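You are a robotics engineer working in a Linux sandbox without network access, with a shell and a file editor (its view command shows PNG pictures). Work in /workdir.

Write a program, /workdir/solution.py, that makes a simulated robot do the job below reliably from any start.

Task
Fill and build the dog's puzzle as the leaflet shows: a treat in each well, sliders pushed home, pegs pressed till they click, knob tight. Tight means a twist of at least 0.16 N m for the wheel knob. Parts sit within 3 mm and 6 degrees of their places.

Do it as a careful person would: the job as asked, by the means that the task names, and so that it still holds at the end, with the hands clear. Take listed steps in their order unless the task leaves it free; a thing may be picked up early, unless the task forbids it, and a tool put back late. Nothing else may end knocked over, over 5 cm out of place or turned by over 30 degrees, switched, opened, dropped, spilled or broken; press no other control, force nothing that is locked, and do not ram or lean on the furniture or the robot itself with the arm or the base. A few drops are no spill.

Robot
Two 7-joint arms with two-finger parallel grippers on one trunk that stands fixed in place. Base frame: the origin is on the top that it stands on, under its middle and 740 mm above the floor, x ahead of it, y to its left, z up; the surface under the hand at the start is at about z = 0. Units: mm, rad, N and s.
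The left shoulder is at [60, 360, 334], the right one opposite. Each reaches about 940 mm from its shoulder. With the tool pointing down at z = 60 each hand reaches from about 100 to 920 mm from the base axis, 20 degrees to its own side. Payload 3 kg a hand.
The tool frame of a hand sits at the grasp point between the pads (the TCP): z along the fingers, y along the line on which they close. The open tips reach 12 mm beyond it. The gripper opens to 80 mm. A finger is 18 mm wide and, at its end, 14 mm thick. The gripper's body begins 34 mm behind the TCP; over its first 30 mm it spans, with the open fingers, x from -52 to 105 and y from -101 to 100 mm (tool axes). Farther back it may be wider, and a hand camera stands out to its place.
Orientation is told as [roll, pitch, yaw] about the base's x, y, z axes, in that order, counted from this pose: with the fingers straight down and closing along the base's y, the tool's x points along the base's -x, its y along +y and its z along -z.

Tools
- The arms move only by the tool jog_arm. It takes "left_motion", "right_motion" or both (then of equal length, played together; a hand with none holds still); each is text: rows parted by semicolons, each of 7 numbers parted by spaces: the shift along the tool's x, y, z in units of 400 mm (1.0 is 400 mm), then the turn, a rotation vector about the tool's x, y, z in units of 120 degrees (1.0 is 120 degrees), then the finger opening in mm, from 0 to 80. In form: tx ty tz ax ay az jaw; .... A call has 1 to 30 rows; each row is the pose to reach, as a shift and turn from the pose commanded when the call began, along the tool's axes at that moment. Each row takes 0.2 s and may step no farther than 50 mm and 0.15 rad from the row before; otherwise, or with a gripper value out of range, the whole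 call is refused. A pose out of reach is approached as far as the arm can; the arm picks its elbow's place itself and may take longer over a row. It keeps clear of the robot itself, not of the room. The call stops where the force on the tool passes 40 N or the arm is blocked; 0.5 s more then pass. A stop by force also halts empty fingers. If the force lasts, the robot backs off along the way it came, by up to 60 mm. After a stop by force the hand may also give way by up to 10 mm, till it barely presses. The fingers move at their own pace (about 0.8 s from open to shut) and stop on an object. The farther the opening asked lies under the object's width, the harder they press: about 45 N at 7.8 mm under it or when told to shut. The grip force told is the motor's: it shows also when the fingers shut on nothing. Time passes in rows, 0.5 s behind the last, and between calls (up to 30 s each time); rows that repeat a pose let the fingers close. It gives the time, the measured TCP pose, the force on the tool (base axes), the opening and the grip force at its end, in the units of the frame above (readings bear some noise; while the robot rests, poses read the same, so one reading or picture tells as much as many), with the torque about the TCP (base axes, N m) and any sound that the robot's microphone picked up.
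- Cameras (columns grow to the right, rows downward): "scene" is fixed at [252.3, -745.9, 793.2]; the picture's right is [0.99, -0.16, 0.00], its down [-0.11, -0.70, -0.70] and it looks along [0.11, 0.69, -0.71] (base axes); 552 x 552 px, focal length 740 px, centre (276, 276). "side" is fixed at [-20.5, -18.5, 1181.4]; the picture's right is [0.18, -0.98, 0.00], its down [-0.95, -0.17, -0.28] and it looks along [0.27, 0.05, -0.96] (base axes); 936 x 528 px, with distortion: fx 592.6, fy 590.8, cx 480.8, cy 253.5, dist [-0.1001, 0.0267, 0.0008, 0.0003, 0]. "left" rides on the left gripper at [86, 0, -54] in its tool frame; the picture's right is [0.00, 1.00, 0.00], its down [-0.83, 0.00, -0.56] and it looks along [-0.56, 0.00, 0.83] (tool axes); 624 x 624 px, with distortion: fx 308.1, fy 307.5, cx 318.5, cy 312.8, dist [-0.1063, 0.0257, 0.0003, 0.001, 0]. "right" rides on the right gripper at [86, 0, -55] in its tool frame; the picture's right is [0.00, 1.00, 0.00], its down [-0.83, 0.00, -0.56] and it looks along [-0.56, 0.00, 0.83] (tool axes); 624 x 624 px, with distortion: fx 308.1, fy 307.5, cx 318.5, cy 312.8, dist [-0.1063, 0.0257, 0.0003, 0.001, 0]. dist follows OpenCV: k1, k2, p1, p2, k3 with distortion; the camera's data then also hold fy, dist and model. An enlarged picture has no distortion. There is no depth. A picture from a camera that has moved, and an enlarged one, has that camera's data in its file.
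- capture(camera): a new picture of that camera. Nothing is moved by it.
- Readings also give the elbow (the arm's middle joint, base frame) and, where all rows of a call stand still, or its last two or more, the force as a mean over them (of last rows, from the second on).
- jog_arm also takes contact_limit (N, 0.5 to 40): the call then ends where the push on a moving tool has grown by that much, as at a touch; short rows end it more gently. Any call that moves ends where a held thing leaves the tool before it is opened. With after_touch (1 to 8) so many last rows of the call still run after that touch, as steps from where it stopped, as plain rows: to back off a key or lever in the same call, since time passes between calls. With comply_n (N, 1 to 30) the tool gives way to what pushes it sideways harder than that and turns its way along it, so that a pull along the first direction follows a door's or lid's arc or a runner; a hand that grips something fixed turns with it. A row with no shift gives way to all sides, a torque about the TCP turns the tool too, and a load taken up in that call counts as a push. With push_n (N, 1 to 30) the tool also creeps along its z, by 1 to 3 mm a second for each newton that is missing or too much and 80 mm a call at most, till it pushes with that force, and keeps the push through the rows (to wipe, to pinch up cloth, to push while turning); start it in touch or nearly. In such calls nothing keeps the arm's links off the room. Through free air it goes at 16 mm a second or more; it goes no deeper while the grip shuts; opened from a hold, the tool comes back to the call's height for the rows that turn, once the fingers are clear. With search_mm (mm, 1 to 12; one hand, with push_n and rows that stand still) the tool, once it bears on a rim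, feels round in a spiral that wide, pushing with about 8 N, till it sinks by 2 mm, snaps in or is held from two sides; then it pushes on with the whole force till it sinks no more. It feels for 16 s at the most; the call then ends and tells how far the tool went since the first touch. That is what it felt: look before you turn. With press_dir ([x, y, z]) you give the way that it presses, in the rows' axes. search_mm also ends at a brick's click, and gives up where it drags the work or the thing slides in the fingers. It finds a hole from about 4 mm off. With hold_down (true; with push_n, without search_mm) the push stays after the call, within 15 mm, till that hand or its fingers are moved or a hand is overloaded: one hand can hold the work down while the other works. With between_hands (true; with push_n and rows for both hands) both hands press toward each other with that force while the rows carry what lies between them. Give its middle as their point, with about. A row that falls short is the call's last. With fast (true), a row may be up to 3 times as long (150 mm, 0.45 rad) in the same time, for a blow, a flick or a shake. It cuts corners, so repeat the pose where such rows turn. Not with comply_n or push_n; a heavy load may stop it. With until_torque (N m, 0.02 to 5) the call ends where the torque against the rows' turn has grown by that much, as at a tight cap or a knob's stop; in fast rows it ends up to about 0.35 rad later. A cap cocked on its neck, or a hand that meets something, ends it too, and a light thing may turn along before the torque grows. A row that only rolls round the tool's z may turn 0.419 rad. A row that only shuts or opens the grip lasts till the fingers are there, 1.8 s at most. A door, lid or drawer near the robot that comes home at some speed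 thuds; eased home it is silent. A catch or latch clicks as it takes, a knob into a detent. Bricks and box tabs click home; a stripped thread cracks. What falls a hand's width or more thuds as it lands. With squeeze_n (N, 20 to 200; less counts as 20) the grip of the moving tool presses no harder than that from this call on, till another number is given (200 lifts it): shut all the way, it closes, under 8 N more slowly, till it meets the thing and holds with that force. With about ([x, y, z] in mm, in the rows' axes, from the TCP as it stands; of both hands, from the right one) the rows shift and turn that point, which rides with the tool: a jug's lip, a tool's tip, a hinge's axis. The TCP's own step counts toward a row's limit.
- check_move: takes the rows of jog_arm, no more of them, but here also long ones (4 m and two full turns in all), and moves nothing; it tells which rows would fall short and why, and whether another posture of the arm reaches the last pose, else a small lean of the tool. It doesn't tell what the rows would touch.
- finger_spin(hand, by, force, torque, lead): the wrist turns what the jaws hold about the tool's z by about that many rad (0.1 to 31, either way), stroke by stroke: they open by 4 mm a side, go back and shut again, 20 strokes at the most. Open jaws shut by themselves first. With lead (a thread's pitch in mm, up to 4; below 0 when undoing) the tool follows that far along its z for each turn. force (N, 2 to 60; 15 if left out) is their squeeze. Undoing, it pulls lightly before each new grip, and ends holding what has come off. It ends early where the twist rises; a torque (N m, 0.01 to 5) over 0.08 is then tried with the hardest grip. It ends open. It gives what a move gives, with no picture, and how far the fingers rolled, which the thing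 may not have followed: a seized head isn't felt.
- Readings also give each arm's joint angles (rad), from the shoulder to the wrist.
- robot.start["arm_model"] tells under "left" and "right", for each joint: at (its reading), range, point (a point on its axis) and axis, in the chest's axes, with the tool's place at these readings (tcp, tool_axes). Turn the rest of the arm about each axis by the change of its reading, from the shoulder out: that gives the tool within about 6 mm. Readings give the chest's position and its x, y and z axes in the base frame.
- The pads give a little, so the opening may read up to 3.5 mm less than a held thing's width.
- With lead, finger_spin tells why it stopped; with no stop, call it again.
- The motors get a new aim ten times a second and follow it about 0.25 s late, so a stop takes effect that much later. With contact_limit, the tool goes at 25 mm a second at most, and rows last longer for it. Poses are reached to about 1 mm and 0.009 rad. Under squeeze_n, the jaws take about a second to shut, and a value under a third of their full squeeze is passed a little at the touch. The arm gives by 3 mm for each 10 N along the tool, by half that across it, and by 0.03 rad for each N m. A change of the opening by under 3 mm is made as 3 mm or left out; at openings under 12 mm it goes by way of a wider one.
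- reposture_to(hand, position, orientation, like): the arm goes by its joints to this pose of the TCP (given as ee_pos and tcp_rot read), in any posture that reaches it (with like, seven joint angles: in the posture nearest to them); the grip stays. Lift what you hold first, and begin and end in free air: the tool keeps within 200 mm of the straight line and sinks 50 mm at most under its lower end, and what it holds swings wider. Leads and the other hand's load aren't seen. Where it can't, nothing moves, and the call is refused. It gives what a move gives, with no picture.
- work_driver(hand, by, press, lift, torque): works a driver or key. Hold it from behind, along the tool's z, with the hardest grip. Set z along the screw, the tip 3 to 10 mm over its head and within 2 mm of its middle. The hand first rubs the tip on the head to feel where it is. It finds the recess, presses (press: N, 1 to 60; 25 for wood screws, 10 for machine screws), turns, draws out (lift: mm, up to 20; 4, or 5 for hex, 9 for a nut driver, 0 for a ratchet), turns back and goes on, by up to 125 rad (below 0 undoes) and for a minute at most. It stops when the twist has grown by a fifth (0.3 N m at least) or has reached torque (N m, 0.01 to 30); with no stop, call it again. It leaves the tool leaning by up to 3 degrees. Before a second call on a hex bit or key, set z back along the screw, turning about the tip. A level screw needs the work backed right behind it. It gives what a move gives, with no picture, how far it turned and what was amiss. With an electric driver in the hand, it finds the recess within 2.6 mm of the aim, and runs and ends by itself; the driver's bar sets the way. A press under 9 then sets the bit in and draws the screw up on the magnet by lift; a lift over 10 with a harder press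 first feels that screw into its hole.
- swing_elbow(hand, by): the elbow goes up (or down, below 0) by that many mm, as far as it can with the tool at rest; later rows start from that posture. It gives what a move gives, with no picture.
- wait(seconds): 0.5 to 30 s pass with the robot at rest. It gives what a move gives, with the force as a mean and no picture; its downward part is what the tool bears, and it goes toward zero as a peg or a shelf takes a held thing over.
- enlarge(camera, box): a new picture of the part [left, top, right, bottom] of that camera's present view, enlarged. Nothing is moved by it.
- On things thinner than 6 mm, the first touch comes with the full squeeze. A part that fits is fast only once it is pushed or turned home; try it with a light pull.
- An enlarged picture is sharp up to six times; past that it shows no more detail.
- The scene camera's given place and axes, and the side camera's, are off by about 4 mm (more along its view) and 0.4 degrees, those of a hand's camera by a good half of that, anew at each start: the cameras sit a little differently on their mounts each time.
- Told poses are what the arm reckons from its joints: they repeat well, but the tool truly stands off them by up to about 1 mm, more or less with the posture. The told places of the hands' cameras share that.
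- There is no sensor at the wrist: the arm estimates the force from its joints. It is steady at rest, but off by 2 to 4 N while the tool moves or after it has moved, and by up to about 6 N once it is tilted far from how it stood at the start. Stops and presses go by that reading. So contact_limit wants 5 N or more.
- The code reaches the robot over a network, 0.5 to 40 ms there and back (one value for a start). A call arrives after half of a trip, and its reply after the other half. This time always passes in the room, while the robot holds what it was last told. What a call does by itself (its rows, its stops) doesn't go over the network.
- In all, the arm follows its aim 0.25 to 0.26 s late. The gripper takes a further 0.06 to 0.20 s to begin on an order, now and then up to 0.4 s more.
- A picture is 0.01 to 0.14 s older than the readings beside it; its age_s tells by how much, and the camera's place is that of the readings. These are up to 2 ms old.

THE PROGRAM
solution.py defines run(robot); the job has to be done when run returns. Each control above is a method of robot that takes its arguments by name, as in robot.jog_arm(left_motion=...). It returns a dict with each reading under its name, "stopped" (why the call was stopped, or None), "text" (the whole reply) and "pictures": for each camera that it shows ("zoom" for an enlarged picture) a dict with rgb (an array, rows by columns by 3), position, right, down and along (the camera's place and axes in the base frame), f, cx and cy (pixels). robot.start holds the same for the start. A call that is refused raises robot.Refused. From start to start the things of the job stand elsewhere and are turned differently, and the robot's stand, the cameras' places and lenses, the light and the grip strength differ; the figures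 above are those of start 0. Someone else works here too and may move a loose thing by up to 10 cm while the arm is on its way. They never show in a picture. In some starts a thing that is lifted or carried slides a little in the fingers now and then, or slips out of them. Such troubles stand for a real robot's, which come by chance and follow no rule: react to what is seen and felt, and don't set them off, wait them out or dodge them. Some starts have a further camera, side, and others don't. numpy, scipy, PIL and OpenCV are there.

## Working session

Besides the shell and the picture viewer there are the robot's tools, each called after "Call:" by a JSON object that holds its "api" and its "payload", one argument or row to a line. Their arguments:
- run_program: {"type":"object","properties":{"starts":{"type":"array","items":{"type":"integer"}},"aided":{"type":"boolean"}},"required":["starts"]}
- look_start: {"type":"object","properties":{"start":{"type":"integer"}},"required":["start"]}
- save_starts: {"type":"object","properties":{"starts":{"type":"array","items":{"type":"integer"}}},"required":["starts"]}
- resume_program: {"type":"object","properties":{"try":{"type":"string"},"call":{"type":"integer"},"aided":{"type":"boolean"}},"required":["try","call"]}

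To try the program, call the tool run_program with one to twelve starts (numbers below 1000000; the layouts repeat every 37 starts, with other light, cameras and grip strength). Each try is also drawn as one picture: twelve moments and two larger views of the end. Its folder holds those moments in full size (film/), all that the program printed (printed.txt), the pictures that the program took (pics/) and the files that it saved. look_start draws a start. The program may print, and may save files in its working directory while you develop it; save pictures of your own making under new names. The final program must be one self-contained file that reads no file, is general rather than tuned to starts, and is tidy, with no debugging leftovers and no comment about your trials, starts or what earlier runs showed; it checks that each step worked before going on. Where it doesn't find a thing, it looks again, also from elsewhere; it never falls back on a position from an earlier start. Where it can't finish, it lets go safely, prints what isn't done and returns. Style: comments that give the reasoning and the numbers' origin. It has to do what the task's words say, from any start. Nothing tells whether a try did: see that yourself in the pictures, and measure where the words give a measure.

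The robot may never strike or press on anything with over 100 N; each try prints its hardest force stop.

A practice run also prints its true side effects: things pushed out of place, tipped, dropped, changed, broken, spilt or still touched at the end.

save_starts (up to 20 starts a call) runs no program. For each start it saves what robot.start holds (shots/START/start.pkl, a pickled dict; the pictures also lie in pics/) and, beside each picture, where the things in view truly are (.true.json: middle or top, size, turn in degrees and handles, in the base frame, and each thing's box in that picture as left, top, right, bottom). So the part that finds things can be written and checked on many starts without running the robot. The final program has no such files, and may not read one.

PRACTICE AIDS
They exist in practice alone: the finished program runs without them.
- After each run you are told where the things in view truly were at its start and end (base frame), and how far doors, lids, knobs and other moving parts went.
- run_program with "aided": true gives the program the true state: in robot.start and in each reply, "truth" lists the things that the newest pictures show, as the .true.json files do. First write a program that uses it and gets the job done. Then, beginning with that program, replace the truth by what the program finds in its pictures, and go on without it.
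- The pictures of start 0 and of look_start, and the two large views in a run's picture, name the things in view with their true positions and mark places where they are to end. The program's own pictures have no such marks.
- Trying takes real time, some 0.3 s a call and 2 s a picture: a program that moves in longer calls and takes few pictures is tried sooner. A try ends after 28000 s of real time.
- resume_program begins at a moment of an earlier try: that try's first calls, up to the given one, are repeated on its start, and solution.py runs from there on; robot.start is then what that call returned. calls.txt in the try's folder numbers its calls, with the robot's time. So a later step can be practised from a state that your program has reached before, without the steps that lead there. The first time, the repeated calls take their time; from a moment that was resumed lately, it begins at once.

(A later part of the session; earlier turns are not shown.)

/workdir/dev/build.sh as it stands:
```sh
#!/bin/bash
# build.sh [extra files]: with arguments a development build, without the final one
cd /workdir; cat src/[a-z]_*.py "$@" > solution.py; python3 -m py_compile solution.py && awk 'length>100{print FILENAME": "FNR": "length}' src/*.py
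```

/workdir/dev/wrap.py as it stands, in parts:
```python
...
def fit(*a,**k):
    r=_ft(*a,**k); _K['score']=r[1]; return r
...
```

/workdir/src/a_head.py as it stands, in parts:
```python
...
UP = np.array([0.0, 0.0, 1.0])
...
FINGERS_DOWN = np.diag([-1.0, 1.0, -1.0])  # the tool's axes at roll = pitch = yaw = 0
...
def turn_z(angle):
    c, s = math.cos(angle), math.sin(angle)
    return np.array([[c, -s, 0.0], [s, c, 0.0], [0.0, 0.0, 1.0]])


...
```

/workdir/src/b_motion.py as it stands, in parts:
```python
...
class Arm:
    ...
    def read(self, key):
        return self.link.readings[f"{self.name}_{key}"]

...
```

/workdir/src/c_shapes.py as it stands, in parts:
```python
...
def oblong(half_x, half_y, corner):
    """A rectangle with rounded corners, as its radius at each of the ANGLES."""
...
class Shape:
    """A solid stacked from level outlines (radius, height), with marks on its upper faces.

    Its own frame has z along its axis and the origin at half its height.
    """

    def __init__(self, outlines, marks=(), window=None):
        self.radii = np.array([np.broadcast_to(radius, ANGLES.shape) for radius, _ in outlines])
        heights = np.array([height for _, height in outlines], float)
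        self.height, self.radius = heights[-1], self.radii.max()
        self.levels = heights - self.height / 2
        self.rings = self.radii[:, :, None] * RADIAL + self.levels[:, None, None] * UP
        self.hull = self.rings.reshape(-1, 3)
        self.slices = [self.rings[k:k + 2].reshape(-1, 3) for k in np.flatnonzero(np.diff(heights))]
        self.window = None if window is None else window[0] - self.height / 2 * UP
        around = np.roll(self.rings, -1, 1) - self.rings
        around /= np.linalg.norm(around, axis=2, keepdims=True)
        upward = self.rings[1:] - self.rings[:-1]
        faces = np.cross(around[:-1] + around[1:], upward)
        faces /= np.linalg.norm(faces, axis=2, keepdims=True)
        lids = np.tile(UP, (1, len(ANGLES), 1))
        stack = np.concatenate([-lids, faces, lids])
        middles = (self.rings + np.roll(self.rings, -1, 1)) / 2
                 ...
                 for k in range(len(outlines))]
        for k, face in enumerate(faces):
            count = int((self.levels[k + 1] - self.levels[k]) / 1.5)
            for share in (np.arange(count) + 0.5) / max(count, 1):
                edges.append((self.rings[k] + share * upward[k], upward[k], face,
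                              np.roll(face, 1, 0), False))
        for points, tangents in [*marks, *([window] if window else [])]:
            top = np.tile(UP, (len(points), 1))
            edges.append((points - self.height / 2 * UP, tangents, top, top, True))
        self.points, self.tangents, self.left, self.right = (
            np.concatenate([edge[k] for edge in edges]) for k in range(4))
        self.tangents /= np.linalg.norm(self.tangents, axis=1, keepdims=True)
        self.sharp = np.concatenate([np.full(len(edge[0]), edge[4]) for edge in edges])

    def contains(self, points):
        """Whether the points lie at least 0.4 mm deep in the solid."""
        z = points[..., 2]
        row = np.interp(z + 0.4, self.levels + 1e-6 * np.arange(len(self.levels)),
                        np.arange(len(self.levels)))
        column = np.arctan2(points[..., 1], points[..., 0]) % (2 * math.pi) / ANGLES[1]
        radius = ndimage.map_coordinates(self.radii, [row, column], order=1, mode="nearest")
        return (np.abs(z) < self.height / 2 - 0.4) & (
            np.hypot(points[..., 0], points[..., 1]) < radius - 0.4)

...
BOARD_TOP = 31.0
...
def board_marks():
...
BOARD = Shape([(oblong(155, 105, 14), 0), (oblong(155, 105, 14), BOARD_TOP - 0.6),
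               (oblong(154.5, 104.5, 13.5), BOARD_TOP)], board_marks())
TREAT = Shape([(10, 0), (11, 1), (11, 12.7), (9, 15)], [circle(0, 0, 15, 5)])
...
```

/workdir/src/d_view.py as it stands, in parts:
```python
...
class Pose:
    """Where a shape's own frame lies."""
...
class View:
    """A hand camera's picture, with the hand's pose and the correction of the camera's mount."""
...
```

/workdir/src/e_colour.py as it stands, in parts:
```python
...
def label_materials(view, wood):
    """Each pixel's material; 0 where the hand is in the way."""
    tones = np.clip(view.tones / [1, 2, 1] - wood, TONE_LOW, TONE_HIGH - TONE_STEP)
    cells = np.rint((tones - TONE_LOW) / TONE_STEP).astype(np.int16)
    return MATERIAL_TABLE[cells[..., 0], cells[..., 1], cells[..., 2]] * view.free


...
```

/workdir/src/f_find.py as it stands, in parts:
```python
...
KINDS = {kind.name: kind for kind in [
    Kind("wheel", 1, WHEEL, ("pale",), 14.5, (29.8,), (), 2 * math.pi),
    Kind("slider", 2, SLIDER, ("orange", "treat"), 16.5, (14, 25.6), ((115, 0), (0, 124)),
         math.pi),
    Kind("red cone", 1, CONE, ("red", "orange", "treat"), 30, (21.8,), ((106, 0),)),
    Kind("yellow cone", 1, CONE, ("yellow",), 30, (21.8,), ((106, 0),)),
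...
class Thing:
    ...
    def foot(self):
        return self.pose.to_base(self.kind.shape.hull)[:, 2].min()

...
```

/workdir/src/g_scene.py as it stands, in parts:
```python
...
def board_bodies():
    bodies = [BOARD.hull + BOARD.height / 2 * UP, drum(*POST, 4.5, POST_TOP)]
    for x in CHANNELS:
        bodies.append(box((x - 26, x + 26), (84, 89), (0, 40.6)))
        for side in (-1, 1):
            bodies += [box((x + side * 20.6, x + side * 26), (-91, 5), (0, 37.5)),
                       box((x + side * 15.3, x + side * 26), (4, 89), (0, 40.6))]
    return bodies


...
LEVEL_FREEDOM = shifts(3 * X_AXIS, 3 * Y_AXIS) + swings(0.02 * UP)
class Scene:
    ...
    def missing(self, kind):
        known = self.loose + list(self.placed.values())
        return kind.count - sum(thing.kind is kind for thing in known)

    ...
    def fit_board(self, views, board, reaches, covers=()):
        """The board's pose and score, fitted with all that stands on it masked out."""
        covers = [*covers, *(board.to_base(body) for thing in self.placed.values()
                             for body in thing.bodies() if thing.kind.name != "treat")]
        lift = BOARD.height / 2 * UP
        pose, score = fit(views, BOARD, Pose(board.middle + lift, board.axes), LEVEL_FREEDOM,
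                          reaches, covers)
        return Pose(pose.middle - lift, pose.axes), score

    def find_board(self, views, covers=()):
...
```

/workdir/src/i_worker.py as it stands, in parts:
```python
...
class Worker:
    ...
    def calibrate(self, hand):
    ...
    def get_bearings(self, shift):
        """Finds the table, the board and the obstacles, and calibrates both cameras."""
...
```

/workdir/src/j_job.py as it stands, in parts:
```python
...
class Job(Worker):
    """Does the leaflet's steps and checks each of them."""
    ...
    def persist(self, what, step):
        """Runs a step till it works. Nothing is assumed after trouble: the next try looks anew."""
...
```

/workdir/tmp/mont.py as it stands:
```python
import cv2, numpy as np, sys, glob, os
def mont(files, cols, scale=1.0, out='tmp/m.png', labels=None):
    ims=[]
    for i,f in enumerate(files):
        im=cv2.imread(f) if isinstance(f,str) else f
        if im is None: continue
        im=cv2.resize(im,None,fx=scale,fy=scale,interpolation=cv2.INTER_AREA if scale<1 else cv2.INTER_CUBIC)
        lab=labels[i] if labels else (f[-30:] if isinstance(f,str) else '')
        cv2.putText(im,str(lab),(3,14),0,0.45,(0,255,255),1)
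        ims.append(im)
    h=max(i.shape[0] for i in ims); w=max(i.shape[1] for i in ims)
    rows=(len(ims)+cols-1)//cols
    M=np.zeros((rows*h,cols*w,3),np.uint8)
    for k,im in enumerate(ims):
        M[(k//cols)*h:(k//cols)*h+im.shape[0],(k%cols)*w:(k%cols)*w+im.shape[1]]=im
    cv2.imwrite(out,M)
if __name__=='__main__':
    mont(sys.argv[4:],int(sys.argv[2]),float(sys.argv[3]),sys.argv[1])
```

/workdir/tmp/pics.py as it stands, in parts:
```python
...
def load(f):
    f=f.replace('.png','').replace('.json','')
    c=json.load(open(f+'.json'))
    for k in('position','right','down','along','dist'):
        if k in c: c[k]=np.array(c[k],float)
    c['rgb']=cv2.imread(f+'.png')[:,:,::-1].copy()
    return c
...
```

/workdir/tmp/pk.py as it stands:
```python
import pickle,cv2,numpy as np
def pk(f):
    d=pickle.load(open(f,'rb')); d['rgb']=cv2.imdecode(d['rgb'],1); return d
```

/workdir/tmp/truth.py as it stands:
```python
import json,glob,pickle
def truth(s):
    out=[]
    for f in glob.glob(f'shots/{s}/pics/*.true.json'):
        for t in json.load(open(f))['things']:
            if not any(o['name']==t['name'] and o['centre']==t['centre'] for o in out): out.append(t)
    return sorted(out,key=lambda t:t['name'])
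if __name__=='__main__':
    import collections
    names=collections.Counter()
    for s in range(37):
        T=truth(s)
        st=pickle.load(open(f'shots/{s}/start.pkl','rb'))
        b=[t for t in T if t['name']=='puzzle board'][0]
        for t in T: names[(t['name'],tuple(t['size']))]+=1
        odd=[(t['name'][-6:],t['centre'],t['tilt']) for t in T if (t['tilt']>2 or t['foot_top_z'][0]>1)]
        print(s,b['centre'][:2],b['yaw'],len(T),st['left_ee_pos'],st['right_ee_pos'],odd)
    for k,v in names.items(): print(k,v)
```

```bash
cd /workdir; cut -c1-260 runs/017_start0/log.txt; echo; echo ======; cut -c1-240 runs/017_start9/log.txt | head -30; echo =====;  cut -c1-240 runs/017_start17/log.txt | head -14
```

```text
[   3.5]    board [1, 2] [390.0, 17.0] 91.52 score 0.37 moved [-0.0, -1.0] [([388.0, 20.0, 37.0], -90.0, 0)]
[   3.5]    board [1, 2] [385.4, 14.3] -89.95 score 0.53 moved [-4.6, -3.7] [([388.0, 20.0, 37.0], -90.0, 0)]
[  13.6] calibrated left [-1.9, 0.4, 16.5] [-0.49, -0.19, 0.05] [386.5, 19.8, 0.0] yaw -90.0 tilt 0 dir 0
[  25.5] calibrated right [-1.6, 18.1, 16.1] [0.17, 0.23, 12.23] [388.8, 20.7, 0.0] yaw -102.1 tilt 0 dir 0
[  29.9]    locate v10 wheel [696.0, -153.0, 11.0] -> None 0.3s
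[  29.9]    locate v11 wheel [765.0, -60.0, 11.0] -> None 0.2s
[  29.9]    locate v12 slider [570.0, -135.0, 13.5] -> [579.5, -130.6, 13.5] yaw -0.5 tilt 0 dir 0 0.44 0.83 [([537.0, -69.0, 14.0], -169.0, 0)] 0.3s
[  29.9]    locate v13 slider [408.0, -219.0, 13.5] -> [412.3, -213.2, 13.5] yaw 66.9 tilt 0 dir 0 0.45 0.9 [([378.0, -194.0, 14.0], 78.0, 0)] 0.3s
[  29.9]    locate v14 red cone [543.0, -372.0, 20.5] -> [551.8, -369.7, 20.5] yaw 0.0 tilt 0 dir 0 0.54 0.84 [([555.0, -332.0, 21.0], 95.0, 0)] 0.2s
[  29.9]    locate v15 yellow cone [555.0, -255.0, 20.5] -> [557.4, -250.0, 20.5] yaw 0.0 tilt 0 dir 0 0.37 0.84 [([538.0, -207.0, 21.0], 9.0, 0)] 0.2s
[  29.9]    locate v16 blue cone [309.0, -315.0, 20.5] -> None 0.2s
[  29.9]    locate v17 treat [624.0, -15.0, 7.5] -> [627.3, -20.7, 12.1] yaw -115.2 tilt 110 dir 155 0.47 0.86 [([570.0, 72.0, 8.0], 163.0, 0)] 0.4s
[  29.9]    locate v18 peg [369.0, -267.0, 16.0] -> [371.6, -266.9, 9.0] yaw -147.5 tilt 90 dir 122 0.47 0.83 [] 0.2s
[  29.9]    locate v19 peg [147.0, -447.0, 16.0] -> None 0.2s
[  29.9]    locate v20 peg [189.0, -546.0, 16.0] -> None 0.1s
[  29.9]    locate v21 peg [120.0, -537.0, 16.0] -> None 0.2s
[  29.9]    locate v22 collar [780.0, -240.0, 4.5] -> None 0.1s
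[  29.9]    locate v23 collar [807.0, -243.0, 4.5] -> None 0.2s
[  29.9]    locate v24 collar [759.0, -231.0, 4.5] -> None 0.1s
[  36.8]    locate v26 red cone [576.0, -405.0, 20.5] -> [582.7, -397.5, 15.4] yaw 150.1 tilt 106 dir 60 0.42 0.83 [([555.0, -332.0, 21.0], 95.0, 0)] 0.1s
[  36.8]    locate v27 blue cone [351.0, -354.0, 20.5] -> None 0.1s
[  36.8]    locate v28 treat [531.0, -273.0, 7.5] -> None 0.6s
[  36.8]    locate v29 treat [516.0, -354.0, 7.5] -> None 0.3s
[  36.8]    locate v30 treat [528.0, -288.0, 7.5] -> None 0.4s
[  36.8]    locate v31 treat [528.0, -321.0, 7.5] -> None 0.3s
[  36.8]    locate v32 peg [405.0, -312.0, 16.0] -> [408.0, -309.6, 9.0] yaw -136.2 tilt 90 dir 134 0.4 0.75 [] 0.1s
[  36.8]    locate v33 peg [120.1, -603.0, 16.0] -> None 0.2s
[  36.8]    locate v34 peg [156.0, -405.0, 16.0] -> None 0.2s
[  36.8]    locate v35 peg [165.0, -360.0, 16.0] -> None 0.2s
[  36.8]    locate v36 collar [648.0, -489.0, 4.5] -> None 0.1s
[  36.8]    locate v37 collar [627.0, -483.0, 4.5] -> None 0.1s
[  36.8]    locate v38 collar [666.0, -492.0, 4.5] -> [645.6, -495.6, 20.7] yaw 167.3 tilt 90 dir 77 0.34 0.77 [([575.0, 531.0, 5.0], -65.0, 0)] 0.1s
[  45.9]    locate v40 wheel [474.0, 267.0, 11.0] -> [472.5, 265.0, 11.0] yaw -85.1 tilt 0 dir 0 0.44 0.94 [([479.0, 261.0, 11.0], -86.0, 0)] 0.3s
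[  45.9]    locate v41 knob [588.0, 396.0, 9.5] -> [587.4, 395.9, 9.5] yaw 0.0 tilt 0 dir 0 0.65 0.93 [] 0.2s
[  45.9]    locate v42 treat [141.0, 264.0, 7.5] -> [152.6, 270.2, 21.3] yaw 116.6 tilt 50 dir 24 0.55 0.87 [([138.0, 262.0, 8.0], -97.0, 0)] 0.4s
[  45.9]    locate v43 treat [561.0, 81.0, 7.5] -> [559.7, 85.8, 12.7] yaw -174.6 tilt 53 dir 100 0.55 0.91 [([570.0, 72.0, 8.0], 163.0, 0)] 0.3s
[  45.9]    locate v44 treat [186.0, 345.0, 7.5] -> [185.8, 345.3, 7.5] yaw 0.0 tilt 0 dir 0 0.56 0.92 [([184.0, 343.0, 8.0], -36.0, 0)] 0.4s
[  45.9]    locate v45 treat [555.0, 267.0, 7.5] -> [555.9, 266.3, 7.5] yaw 0.0 tilt 0 dir 0 0.57 0.92 [([565.0, 263.0, 8.0], 44.0, 0)] 0.4s
[  45.9]    locate v46 treat [474.0, 378.0, 7.5] -> [472.2, 379.1, 7.5] yaw 0.0 tilt 0 dir 0 0.62 0.92 [([479.0, 378.0, 8.0], -174.0, 0)] 0.4s
[  45.9]    locate v47 treat [213.0, 111.0, 7.5] -> [219.3, 114.9, 12.6] yaw 125.1 tilt 49 dir 39 0.52 0.89 [([214.0, 102.0, 8.0], 12.0, 0)] 0.3s
[  45.9]    locate v48 treat [234.0, 63.0, 7.5] -> [238.5, 68.6, 12.0] yaw 28.4 tilt 106 dir -62 0.57 0.78 [([234.0, 54.0, 8.0], 79.0, 0)] 0.4s
[  45.9]    locate v49 treat [519.0, -68.9, 7.5] -> [522.2, -58.4, 12.5] yaw -142.7 tilt 71 dir 128 0.47 0.77 [([570.0, 72.0, 8.0], 163.0, 0)] 0.4s
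[  45.9]    locate v50 peg [201.0, -65.9, 16.0] -> [203.5, -67.2, 9.0] yaw -47.6 tilt 90 dir -138 0.59 0.77 [] 0.2s
[  53.4] missing {'slider': 1, 'blue cone': 1}
[100, 0, 30] 0 right hand would fall short: row 2 (row 2: the arm would meet the robot's body; short by 62.0 mm and 0.0 rad; no clear posture reaches the last pose from here; it does with the tool turned by [-0.367, 0.367, 0.0] rad about the base axes)
[110, 0, 60] 1.5707963267948966 right hand would fall short: row 2 (row 2: the arm would meet the robot's body; short by 12.0 mm and 0.0 rad; no clear posture reaches the last pose from here; it does with the tool turned by [-0.192, 0.192, 0.0] rad about the b
[100, -40, 53] 1.5707963267948966 right hand would fall short: row 2 (row 2: the arm would meet the robot's body; short by 14.0 mm and 0.0 rad; no clear posture reaches the last pose from here; it does with the tool turned by [0.0, 0.262, 0.0] rad about the ba
[130, -40, 53] 1.5707963267948966 every row is in reach
[  53.4] end

======
[   3.8]    board [1, 2] [321.1, 161.7] -1.16 score 0.3 moved [0.1, -0.3] [([326.0, 163.0, 37.0], 179.0, 0)]
[   3.8]    board [1, 2] [320.3, 161.0] 178.83 score 0.66 moved [-0.7, -1.0] [([326.0, 163.0, 37.0], 179.0, 0)]
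[  13.1]    board [5] [323.4, 165.5] -1.9 score 0.29 moved [-3.6, 0.5] [([326.0, 163.0, 37.0], 179.0, 0)]
[  13.1]    board [5] [327.0, 166.8] 179.1 score 0.68 moved [-0.0, 1.8] [([326.0, 163.0, 37.0], 179.0, 0)]
looking round: the board is not seen well enough to calibrate the camera
[  20.4]    board [6, 7] [327.9, 139.5] 178.25 score 0.47 moved [-5.1, 7.5] [([326.0, 163.0, 37.0], 179.0, 0)]
[  20.4]    board [6, 7] [325.8, 139.1] -1.49 score 0.31 moved [-7.2, 7.1] [([326.0, 163.0, 37.0], 179.0, 0)]
[  29.8]    board [10] [328.5, 164.6] -0.91 score 0.29 moved [1.5, -0.4] [([326.0, 163.0, 37.0], 179.0, 0)]
[  29.8]    board [10] [327.0, 166.8] 179.12 score 0.67 moved [0.0, 1.8] [([326.0, 163.0, 37.0], 179.0, 0)]
looking round: the board is not seen well enough to calibrate the camera
[  37.6]    board [11, 12] [326.3, 139.0] -1.4 score 0.33 moved [-0.7, 1.0] [([326.0, 163.0, 37.0], 179.0, 0)]
[  37.6]    board [11, 12] [326.6, 139.5] 178.77 score 0.46 moved [-0.4, 1.5] [([326.0, 163.0, 37.0], 179.0, 0)]
[  47.3]    board [15] [323.5, 165.2] -1.92 score 0.28 moved [-3.5, 0.2] [([326.0, 163.0, 37.0], 179.0, 0)]
[  47.3]    board [15] [327.1, 166.7] 179.07 score 0.68 moved [0.1, 1.7] [([326.0, 163.0, 37.0], 179.0, 0)]
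looking round: the board is not seen well enough to calibrate the camera
[  54.9]    board [16, 17] [321.1, 139.0] -1.07 score 0.34 moved [-5.9, 1.0] [([326.0, 163.0, 37.0], 179.0, 0)]
[  54.9]    board [16, 17] [327.1, 138.6] 178.72 score 0.48 moved [0.1, 0.6] [([326.0, 163.0, 37.0], 179.0, 0)]
[  65.0]    board [20] [328.3, 164.4] -0.78 score 0.28 moved [1.3, -0.6] [([326.0, 163.0, 37.0], 179.0, 0)]
[  65.0]    board [20] [327.0, 166.7] 179.07 score 0.64 moved [0.0, 1.7] [([326.0, 163.0, 37.0], 179.0, 0)]
looking round: the board is not seen well enough to calibrate the camera
[  73.2]    board [21, 22] [327.2, 139.3] -1.24 score 0.33 moved [0.2, 1.3] [([326.0, 163.0, 37.0], 179.0, 0)]
[  73.2]    board [21, 22] [327.9, 139.2] 178.39 score 0.49 moved [0.9, 1.2] [([326.0, 163.0, 37.0], 179.0, 0)]
[  82.1]    board [25] [328.0, 164.6] -0.54 score 0.29 moved [1.0, -0.4] [([326.0, 163.0, 37.0], 179.0, 0)]
[  82.1]    board [25] [327.0, 166.7] 179.05 score 0.67 moved [-0.0, 1.7] [([326.0, 163.0, 37.0], 179.0, 0)]
looking round: the board is not seen well enough to calibrate the camera
[  89.1]    board [26, 27] [327.1, 139.3] -1.34 score 0.33 moved [0.1, 1.3] [([326.0, 163.0, 37.0], 179.0, 0)]
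[  89.1]    board [26, 27] [327.9, 139.8] 177.89 score 0.46 moved [0.9, 1.8] [([326.0, 163.0, 37.0], 179.0, 0)]
[  99.0]    board [30] [328.2, 164.2] -0.87 score 0.29 moved [4.2, -0.8] [([326.0, 163.0, 37.0], 179.0, 0)]
[  99.0]    board [30] [326.7, 166.6] 179.07 score 0.65 moved [2.7, 1.6] [([326.0, 163.0, 37.0], 179.0, 0)]
looking round: the board is not seen well enough to calibrate the camera
=====
[   2.3]    board [1, 2] [266.3, -166.3] 5.02 score 0.32 moved [-0.7, -1.3] [([274.0, -168.0, 37.0], -176.0, 0)]
[   2.3]    board [1, 2] [267.8, -166.6] -175.97 score 0.52 moved [0.8, -1.6] [([274.0, -168.0, 37.0], -176.0, 0)]
[  11.5] calibrated left [-0.5, -2.4, 15.7] [-0.11, -0.66, -0.02] [273.9, -166.4, 0.0] yaw -175.8 tilt 0 dir 0
[  20.6]    board [8] [275.4, -166.8] 3.4 score 0.29 moved [2.4, 4.2] [([274.0, -168.0, 37.0], -176.0, 0)]
[  20.6]    board [8] [274.9, -169.8] -175.77 score 0.57 moved [1.9, 1.2] [([274.0, -168.0, 37.0], -176.0, 0)]
looking round: the board is not seen well enough to calibrate the camera
[  29.9]    board [9, 10] [270.0, -166.1] 5.16 score 0.32 moved [-0.0, 1.9] [([274.0, -168.0, 37.0], -176.0, 0)]
[  29.9]    board [9, 10] [268.3, -165.6] -175.47 score 0.61 moved [-1.7, 2.4] [([274.0, -168.0, 37.0], -176.0, 0)]
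[  41.2]       call swing_elbow left {'by': 34.5408005380383}  at [267.9, -166.2, 200.4] F [1.2, 0.0, -1.2] q3 0.67
[  42.7] calibrated left [-2.6, -1.1, 15.5] [0.03, -0.17, -0.09] [274.7, -166.5, 0.0] yaw -175.7 tilt 0 dir 0
[  51.5]    board [16] [277.0, -174.6] 4.5 score 0.26 moved [1.0, -3.6] [([274.0, -168.0, 37.0], -176.0, 0)]
[  51.5]    board [16] [275.2, -170.2] -175.57 score 0.57 moved [-0.8, 0.8] [([274.0, -168.0, 37.0], -176.0, 0)]
looking round: the board is not seen well enough to calibrate the camera
[  61.4]    board [17, 18] [268.8, -165.7] 5.21 score 0.31 moved [1.8, 2.3] [([274.0, -168.0, 37.0], -176.0, 0)]
```

```bash
cd /workdir; cat tmp/vz.py; ls runs/017_start9 | head -50; ls tmp
```

```text
import sys,pickle,glob,time,json
sys.path.insert(0,'/workdir/tmp')
import os
exec(''.join(open(f).read() for f in sorted(glob.glob('/workdir/src/[a-j]_*.py'))))
from pk import pk
from mont import mont
from truth import truth
def vpk(f,mount=np.zeros(6)):
    d=pk(f); R=Rotation.from_euler('xyz',d['rot']).as_matrix()@FINGERS_DOWN
    v=View(d,Pose(np.array(d['ee'],float),R),d.get('gap',80),mount); v.d=d; return v
def vpng(f,wide=None,gap=80,mount=np.zeros(6)):
    def ld(f):
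        c=json.load(open(f[:-4]+'.json')); c['rgb']=cv2.imread(f)[:,:,::-1].copy(); return c
    c=ld(f); w=ld(wide) if wide else c
    A=np.array([w[k] for k in('right','down','along')]).T
    C=np.array([[0,1,0],[-0.8272,0,-0.562],[-0.562,0,0.8272]]).T
    R=Rotation.from_matrix(A@C.T).as_matrix()
    return View(c,Pose(np.array(w['position'])-R@[86,0,-54.5],R),gap,mount)
def overlay(v,items,crop=None,size=620,mask=True):
    im=v.rgb[:,:,::-1].copy()
    if mask:
        cs,_=cv2.findContours(v.free,cv2.RETR_LIST,cv2.CHAIN_APPROX_NONE); cv2.drawContours(im,cs,-1,(255,128,0),1)
    x0=y0=0; w=im.shape[0]
    if crop:
        uv=np.vstack([v.project(p.to_base(s.hull)) for s,p in items]); c=(uv.max(0)+uv.min(0))/2; w=int(max((uv.max(0)-uv.min(0)).max()*crop,20)); x0,y0=(c-w/2).astype(int)
    k=size/w
    im=cv2.warpAffine(im,np.array([[k,0,-k*x0],[0,k,-k*y0]]),(size,size),flags=cv2.INTER_CUBIC)
    for s,p in items:
        own,t=s.edges(p.to_own(v.camera.middle)); o=np.ones(len(own)); uv=(v.project(p.to_base(own))-[x0,y0])*k
        for (a,b),oo in zip(uv,o):
            if abs(a)<5000 and abs(b)<5000: cv2.circle(im,(int(a*16),int(b*16)),14,(0,255,0) if oo else (255,255,0),-1,cv2.LINE_AA,4)
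    return im
X,Y,Z=np.eye(3)
SETS=[('010',7),('010',11),('010',17),('010',19),('011',2),('011',9),('011',20),('011',24)]
def vstart(s,cam):
    st=pickle.load(open(f'/workdir/shots/{s}/start.pkl','rb'))
    R=Rotation.from_euler('xyz',st[cam+'_tcp_rot']).as_matrix()@FINGERS_DOWN
    return View(st['pictures'][cam],Pose(np.array(st[cam+'_ee_pos'],float),R),80,np.zeros(6))
def allviews(starts=True):
    mounts=pickle.load(open('/workdir/tmp/mounts.pkl','rb'))
    for run,s in SETS:
        for H in 'LR':
            for n in('s%s0','s%s1','c%s0','c%s1','c%s2'): yield s,n%H,vpk(f'/workdir/runs/{run}_start{s}/{n%H}.pkl',mounts[s,H])
    if starts:
        for s in list(range(37))+[37,74,111]:
            for cam in('left','right'): yield s,cam,vstart(s,cam)
PAL=np.array([(0,0,0),(90,130,170),(0,255,0),(0,60,110),(0,128,255),(0,0,255),(0,255,255),(255,0,0),(255,0,255),(160,160,0),(60,60,60),(255,255,255)],np.uint8)
calls.txt
film
film.png
log.txt
pics
printed.txt
solution.py
v001.pkl
v002.pkl
v003.pkl
v004.pkl
v005.pkl
v006.pkl
v007.pkl
v008.pkl
v009.pkl
v010.pkl
v011.pkl
v012.pkl
v013.pkl
v014.pkl
v015.pkl
v016.pkl
v017.pkl
v018.pkl
v019.pkl
v020.pkl
v021.pkl
v022.pkl
v023.pkl
v024.pkl
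v025.pkl
v026.pkl
v027.pkl
v028.pkl
v029.pkl
v030.pkl
v031.pkl
v032.pkl
v033.pkl
v034.pkl
v035.pkl
v036.pkl
v037.pkl
v038.pkl
v039.pkl
v040.pkl
a.py
l.txt
m1.png
m2.png
m3.png
m4.png
mont.py
mounts.pkl
pics.py
pk.py
pm.py
t1.py
t10.py
t11.py
t12.py
t2.py
t3.py
t4.py
t5.py
t6.py
t7.py
t8.py
t9.py
tk.py
truth.py
vz.py
```

```bash
cd /workdir; python3 - <<'E'
import re
p='src/c_shapes.py'; s=open(p).read()
s=s.replace('''    Its own frame has z along its axis and the origin at half its height.
    """

    def __init__(self, outlines, marks=(), window=None):
''','''    Its own frame has z along its axis and the origin at half its height, or else at its foot.
    """

    def __init__(self, outlines, marks=(), window=None, centred=True):
''')
s=s.replace('''        self.levels = heights - self.height / 2
''','''        origin = self.height / 2 * centred * UP
        self.levels = heights - origin[2]
''')
s=s.replace("window[0] - self.height / 2 * UP","window[0] - origin")
s=s.replace("edges.append((points - self.height / 2 * UP, tangents","edges.append((points - origin, tangents")
s=s.replace('''        return (np.abs(z) < self.height / 2 - 0.4) & (
''','''        return (self.levels[0] + 0.4 < z) & (z < self.levels[-1] - 0.4) & (
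''')
s=s.replace("(oblong(154.5, 104.5, 13.5), BOARD_TOP)], board_marks())","(oblong(154.5, 104.5, 13.5), BOARD_TOP)], board_marks(), centred=False)")
open(p,'w').write(s)
p='src/g_scene.py'; s=open(p).read()
s=s.replace("bodies = [BOARD.hull + BOARD.height / 2 * UP, drum","bodies = [BOARD.hull, drum")
s=s.replace('''        lift = BOARD.height / 2 * UP
        pose, score = fit(views, BOARD, Pose(board.middle + lift, board.axes), LEVEL_FREEDOM,
                          reaches, covers)
        return Pose(pose.middle - lift, pose.axes), score
''','''        return fit(views, BOARD, board, LEVEL_FREEDOM, reaches, covers)
''')
open(p,'w').write(s)
E
cat >> tmp/vz.py <<'E'
def vn(run,n,mount=None):
    d=pickle.load(open(f'/workdir/runs/{run}/v{n:03d}.pkl','rb')); d['rgb']=cv2.imdecode(d['jpg'],1)[...,::-1].copy()
    R=Rotation.from_euler('xyz',d['rot']).as_matrix()@FINGERS_DOWN
    v=View(d,Pose(np.array(d['ee'],float),R),d['gap'],d['mount'] if mount is None else mount); v.d=d
    v.labels=label_materials(v,d['wood']); return v
E
cat > tmp/u1.py <<'E'
from vz import *
for run,ns,b in(('017_start0',(3,4,5),(385.4,14.3,-89.95)),('017_start0',(6,7,8),(386.5,19.8,-90)),('017_start9',(3,4,5),(320.3,161,178.83)),('017_start17',(3,4,5),(267.8,-166.6,-175.97)),('017_start17',(6,7,8),(273.9,-166.4,-175.8))):
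    vs=[vn(run,n) for n in ns]
    m,p=calibrate(vs,Pose(np.array([*b[:2],0]),turn_z(math.radians(b[2]))))
    print(run,m[:3].round(2),np.degrees(m[3:]).round(2),p.middle.round(1),math.degrees(p.yaw),[round(fit([v],BOARD,p,LEVEL_FREEDOM,())[1],2) for v in vs])
E
cd tmp; python3 u1.py; cat truth.py mont.py
```

```text
017_start0 [-1.85  1.89  1.88] [-0.18 -0.25 -0.03] [387.   19.6   0. ] -89.9356849682641 [0.77, 0.79, 0.76]
017_start0 [ 1.39 -0.77  2.01] [ 0.06 -0.03 -0.03] [389.3  20.9   0. ] -89.7868553947742 [0.78, 0.82, 0.76]
017_start9 [-2.72  1.6   2.62] [ 0.06 -0.16 -0.04] [326.  163.1   0. ] 178.9675168257626 [0.84, 0.83, 0.86]
017_start17 [-3.27 -0.85  0.18] [ 0.05  0.01 -0.09] [ 274.6 -167.1    0. ] -175.75112353701084 [0.83, 0.83, 0.81]
017_start17 [-1.83  0.91  3.68] [ 0.23 -0.49 -0.  ] [ 273.4 -168.2    0. ] -175.61741712878214 [0.77, 0.83, 0.75]
import json,glob,pickle
def truth(s):
    out=[]
    for f in glob.glob(f'shots/{s}/pics/*.true.json'):
        for t in json.load(open(f))['things']:
            if not any(o['name']==t['name'] and o['centre']==t['centre'] for o in out): out.append(t)
    return sorted(out,key=lambda t:t['name'])
if __name__=='__main__':
    import collections
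    names=collections.Counter()
    for s in range(37):
        T=truth(s)
        st=pickle.load(open(f'shots/{s}/start.pkl','rb'))
        b=[t for t in T if t['name']=='puzzle board'][0]
        for t in T: names[(t['name'],tuple(t['size']))]+=1
        odd=[(t['name'][-6:],t['centre'],t['tilt']) for t in T if (t['tilt']>2 or t['foot_top_z'][0]>1)]
        print(s,b['centre'][:2],b['yaw'],len(T),st['left_ee_pos'],st['right_ee_pos'],odd)
    for k,v in names.items(): print(k,v)
import cv2, numpy as np, sys, glob, os
def mont(files, cols, scale=1.0, out='tmp/m.png', labels=None):
    ims=[]
    for i,f in enumerate(files):
        im=cv2.imread(f) if isinstance(f,str) else f
        if im is None: continue
        im=cv2.resize(im,None,fx=scale,fy=scale,interpolation=cv2.INTER_AREA if scale<1 else cv2.INTER_CUBIC)
        lab=labels[i] if labels else (f[-30:] if isinstance(f,str) else '')
        cv2.putText(im,str(lab),(3,14),0,0.45,(0,255,255),1)
        ims.append(im)
    h=max(i.shape[0] for i in ims); w=max(i.shape[1] for i in ims)
    rows=(len(ims)+cols-1)//cols
    M=np.zeros((rows*h,cols*w,3),np.uint8)
    for k,im in enumerate(ims):
        M[(k//cols)*h:(k//cols)*h+im.shape[0],(k%cols)*w:(k%cols)*w+im.shape[1]]=im
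    cv2.imwrite(out,M)
if __name__=='__main__':
    mont(sys.argv[4:],int(sys.argv[2]),float(sys.argv[3]),sys.argv[1])
```

```bash
cd /workdir; cat > dev/m_survey.py <<'E'
def MAIN(robot):
    job=Job(robot); job.persist("looking round", lambda attempt: job.get_bearings(25.0 * (attempt % 4)))
    print('missing',{k.name:job.scene.missing(k) for k in KINDS.values() if job.scene.missing(k)})
E
dev/build.sh dev/wrap.py dev/m_survey.py
```

```text
src/j_job.py: 141: 101
```

Call:
{"api": "run_program", "payload": {
  "starts": [0,9,17,20],
  "aided": true
}}

```text
start 0: the program ran to its end; ended at 42 s after 69 calls; force stops 0; side effects: none; picture: runs/018_start0/film.png
truly, at the start (base frame, mm): puzzle board middle [388.0, 20.0, 37.0], turned -90.0 degrees; round dog treat middle [565.0, 263.0, 8.0], turned 44.0 degrees; round dog treat middle [369.0, 200.0, 11.0], turned -3.0 degrees; round dog treat middle [570.0, 72.0, 8.0], turned 163.0 degrees; round dog treat middle [138.0, 262.0, 8.0], turned -97.0 degrees; round dog treat middle [184.0, 343.0, 8.0], turned -36.0 degrees; round dog treat middle [479.0, 378.0, 8.0], turned -174.0 degrees; round dog treat middle [214.0, 102.0, 8.0], turned 12.0 degrees; round dog treat middle [234.0, 54.0, 8.0], turned 79.0 degrees; window wheel middle [479.0, 261.0, 11.0], turned -86.0 degrees; wheel collar middle [575.0, 531.0, 5.0], turned -65.0 degrees; puzzle slider middle [537.0, -69.0, 14.0], turned -169.0 degrees; puzzle slider middle [378.0, -194.0, 14.0], turned 78.0 degrees; red cone middle [555.0, -332.0, 21.0], turned 95.0 degrees; yellow cone middle [538.0, -207.0, 21.0], turned 9.0 degrees; blue cone middle [296.0, -319.0, 21.0], turned 71.0 degrees
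truly, at the end (base frame, mm): puzzle board middle [388.0, 20.0, 37.0], turned -90.0 degrees; round dog treat middle [565.0, 263.0, 8.0], turned 44.0 degrees; round dog treat middle [369.0, 200.0, 11.0], turned -3.0 degrees; round dog treat middle [570.0, 72.0, 8.0], turned 163.0 degrees; round dog treat middle [138.0, 262.0, 8.0], turned -97.0 degrees; round dog treat middle [184.0, 343.0, 8.0], turned -36.0 degrees; round dog treat middle [479.0, 378.0, 8.0], turned -174.0 degrees; round dog treat middle [214.0, 102.0, 8.0], turned 12.0 degrees; round dog treat middle [234.0, 54.0, 8.0], turned 79.0 degrees; window wheel middle [479.0, 261.0, 11.0], turned -86.0 degrees; wheel collar middle [575.0, 531.0, 5.0], turned -65.0 degrees; puzzle slider middle [537.0, -69.0, 14.0], turned -169.0 degrees; puzzle slider middle [378.0, -194.0, 14.0], turned 78.0 degrees; red cone middle [555.0, -332.0, 21.0], turned 95.0 degrees; yellow cone middle [538.0, -207.0, 21.0], turned 9.0 degrees; blue cone middle [296.0, -319.0, 21.0], turned 71.0 degrees
missing {}
 t 42.2

start 9: the program ran to its end; ended at 41 s after 57 calls; force stops 0; side effects: none; picture: runs/018_start9/film.png
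truly, at the start (base frame, mm): puzzle board middle [326.0, 163.0, 37.0], turned 179.0 degrees; round dog treat middle [281.0, 431.0, 16.0], turned -79.0 degrees; round dog treat middle [405.0, 619.0, 8.0], turned 10.0 degrees; round dog treat middle [393.0, 501.0, 8.0], turned -24.0 degrees; round dog treat middle [425.0, 705.0, 8.0], turned 89.0 degrees; round dog treat middle [561.0, 399.0, 8.0], turned 117.0 degrees; round dog treat middle [546.0, 286.0, 8.0], turned -52.0 degrees; round dog treat middle [595.0, 140.0, 8.0], turned 172.0 degrees; round dog treat middle [362.0, 387.0, 11.0], turned 176.0 degrees; window wheel middle [463.0, 415.0, 11.0], turned -93.0 degrees; wheel collar middle [555.0, 636.0, 5.0], turned 129.0 degrees; puzzle slider middle [382.0, -109.0, 14.0], turned 164.0 degrees; puzzle slider middle [172.0, -220.0, 14.0], turned 122.0 degrees; red cone middle [272.0, -136.0, 21.0], turned -176.0 degrees; yellow cone middle [232.0, -52.0, 21.0], turned -51.0 degrees; blue cone middle [320.0, -230.0, 21.0], turned 39.0 degrees
truly, at the end (base frame, mm): puzzle board middle [326.0, 163.0, 37.0], turned 179.0 degrees; round dog treat middle [281.0, 431.0, 16.0], turned -79.0 degrees; round dog treat middle [405.0, 619.0, 8.0], turned 10.0 degrees; round dog treat middle [393.0, 501.0, 8.0], turned -24.0 degrees; round dog treat middle [425.0, 705.0, 8.0], turned 89.0 degrees; round dog treat middle [561.0, 399.0, 8.0], turned 117.0 degrees; round dog treat middle [546.0, 286.0, 8.0], turned -52.0 degrees; round dog treat middle [595.0, 140.0, 8.0], turned 172.0 degrees; round dog treat middle [362.0, 387.0, 11.0], turned 176.0 degrees; window wheel middle [463.0, 415.0, 11.0], turned -93.0 degrees; wheel collar middle [555.0, 636.0,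 5.0], turned 129.0 degrees; puzzle slider middle [382.0, -109.0, 14.0], turned 164.0 degrees; puzzle slider middle [172.0, -220.0, 14.0], turned 122.0 degrees; red cone middle [272.0, -136.0, 21.0], turned -176.0 degrees; yellow cone middle [232.0, -52.0, 21.0], turned -51.0 degrees; blue cone middle [320.0, -230.0, 21.0], turned 39.0 degrees
missing {}
 t 41.1

start 17: the program ran to its end; ended at 34 s after 58 calls; force stops 0; side effects: none; picture: runs/018_start17/film.png
truly, at the start (base frame, mm): puzzle board middle [274.0, -168.0, 37.0], turned -176.0 degrees; round dog treat middle [202.0, 368.0, 8.0], turned -2.0 degrees; round dog treat middle [316.0, 363.0, 8.0], turned -34.0 degrees; round dog treat middle [538.0, 334.0, 8.0], turned 88.0 degrees; round dog treat middle [351.0, 49.0, 8.0], turned 118.0 degrees; round dog treat middle [356.0, 430.0, 8.0], turned 153.0 degrees; round dog treat middle [179.0, 300.0, 16.0], turned -162.0 degrees; round dog treat middle [395.0, 163.0, 11.0], turned 21.0 degrees; round dog treat middle [220.0, 94.0, 11.0], turned -179.0 degrees; window wheel middle [467.0, 56.0, 11.0], turned -95.0 degrees; wheel collar middle [401.0, 145.0, 5.0], turned -117.0 degrees; puzzle slider middle [284.0, -344.0, 14.0], turned -104.0 degrees; puzzle slider middle [512.0, -157.0, 14.0], turned 156.0 degrees; red cone middle [652.0, -383.0, 21.0], turned 137.0 degrees; yellow cone middle [543.0, -328.0, 21.0], turned -6.0 degrees; blue cone middle [321.0, -410.0, 21.0], turned 156.0 degrees
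truly, at the end (base frame, mm): puzzle board middle [274.0, -168.0, 37.0], turned -176.0 degrees; round dog treat middle [202.0, 368.0, 8.0], turned -2.0 degrees; round dog treat middle [316.0, 363.0, 8.0], turned -34.0 degrees; round dog treat middle [538.0, 334.0, 8.0], turned 88.0 degrees; round dog treat middle [351.0, 49.0, 8.0], turned 118.0 degrees; round dog treat middle [356.0, 430.0, 8.0], turned 153.0 degrees; round dog treat middle [179.0, 300.0, 16.0], turned -162.0 degrees; round dog treat middle [395.0, 163.0, 11.0], turned 21.0 degrees; round dog treat middle [220.0, 94.0, 11.0], turned -179.0 degrees; window wheel middle [467.0, 56.0, 11.0], turned -95.0 degrees; wheel collar middle [401.0, 145.0, 5.0], turned -117.0 degrees; puzzle slider middle [284.0, -344.0, 14.0], turned -104.0 degrees; puzzle slider middle [512.0, -157.0, 14.0], turned 156.0 degrees; red cone middle [652.0, -383.0, 21.0], turned 137.0 degrees; yellow cone middle [543.0, -328.0, 21.0], turned -6.0 degrees; blue cone middle [321.0, -410.0, 21.0], turned 156.0 degrees
missing {}
 t 34.4

start 20: the program ran to its end; ended at 36 s after 56 calls; force stops 0; side effects: none; picture: runs/018_start20/film.png
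truly, at the start (base frame, mm): puzzle board middle [315.0, -210.0, 37.0], turned -85.0 degrees; round dog treat middle [390.0, 290.0, 8.0], turned -88.0 degrees; round dog treat middle [176.0, 113.0, 8.0], turned -12.0 degrees; round dog treat middle [287.0, 51.0, 16.0], turned -46.0 degrees; round dog treat middle [272.0, 252.0, 11.0], turned -59.0 degrees; round dog treat middle [382.0, 42.0, 8.0], turned 82.0 degrees; round dog treat middle [344.0, 49.0, 11.0], turned -88.0 degrees; round dog treat middle [87.0, 215.0, 8.0], turned -90.0 degrees; round dog treat middle [332.0, 311.0, 8.0], turned -48.0 degrees; window wheel middle [566.0, 122.0, 11.0], turned 105.0 degrees; wheel collar middle [490.0, -84.0, 5.0], turned 170.0 degrees; puzzle slider middle [464.0, -517.0, 14.0], turned -167.0 degrees; puzzle slider middle [190.0, -582.0, 14.0], turned 76.0 degrees; red cone middle [334.0, -452.0, 21.0], turned -19.0 degrees; yellow cone middle [262.0, -461.0, 21.0], turned 28.0 degrees; blue cone middle [286.0, -577.0, 21.0], turned 110.0 degrees
truly, at the end (base frame, mm): puzzle board middle [315.0, -210.0, 37.0], turned -85.0 degrees; round dog treat middle [390.0, 290.0, 8.0], turned -88.0 degrees; round dog treat middle [287.0, 51.0, 16.0], turned -46.0 degrees; round dog treat middle [272.0, 252.0, 11.0], turned -59.0 degrees; round dog treat middle [382.0, 42.0, 8.0], turned 82.0 degrees; round dog treat middle [344.0, 49.0, 11.0], turned -88.0 degrees; round dog treat middle [87.0, 215.0, 8.0], turned -90.0 degrees; round dog treat middle [332.0, 311.0, 8.0], turned -48.0 degrees; window wheel middle [566.0, 122.0, 11.0], turned 105.0 degrees; wheel collar middle [490.0, -84.0, 5.0], turned 170.0 degrees; puzzle slider middle [464.0, -517.0, 14.0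], turned -167.0 degrees; puzzle slider middle [190.0, -582.0, 14.0], turned 76.0 degrees; red cone middle [334.0, -452.0, 21.0], turned -19.0 degrees; yellow cone middle [262.0, -461.0, 21.0], turned 28.0 degrees; blue cone middle [286.0, -577.0, 21.0], turned 110.0 degrees; wheel knob middle [394.0, 158.0, 10.0], turned 24.0 degrees
missing {'slider': 1}
 t 36.0
```

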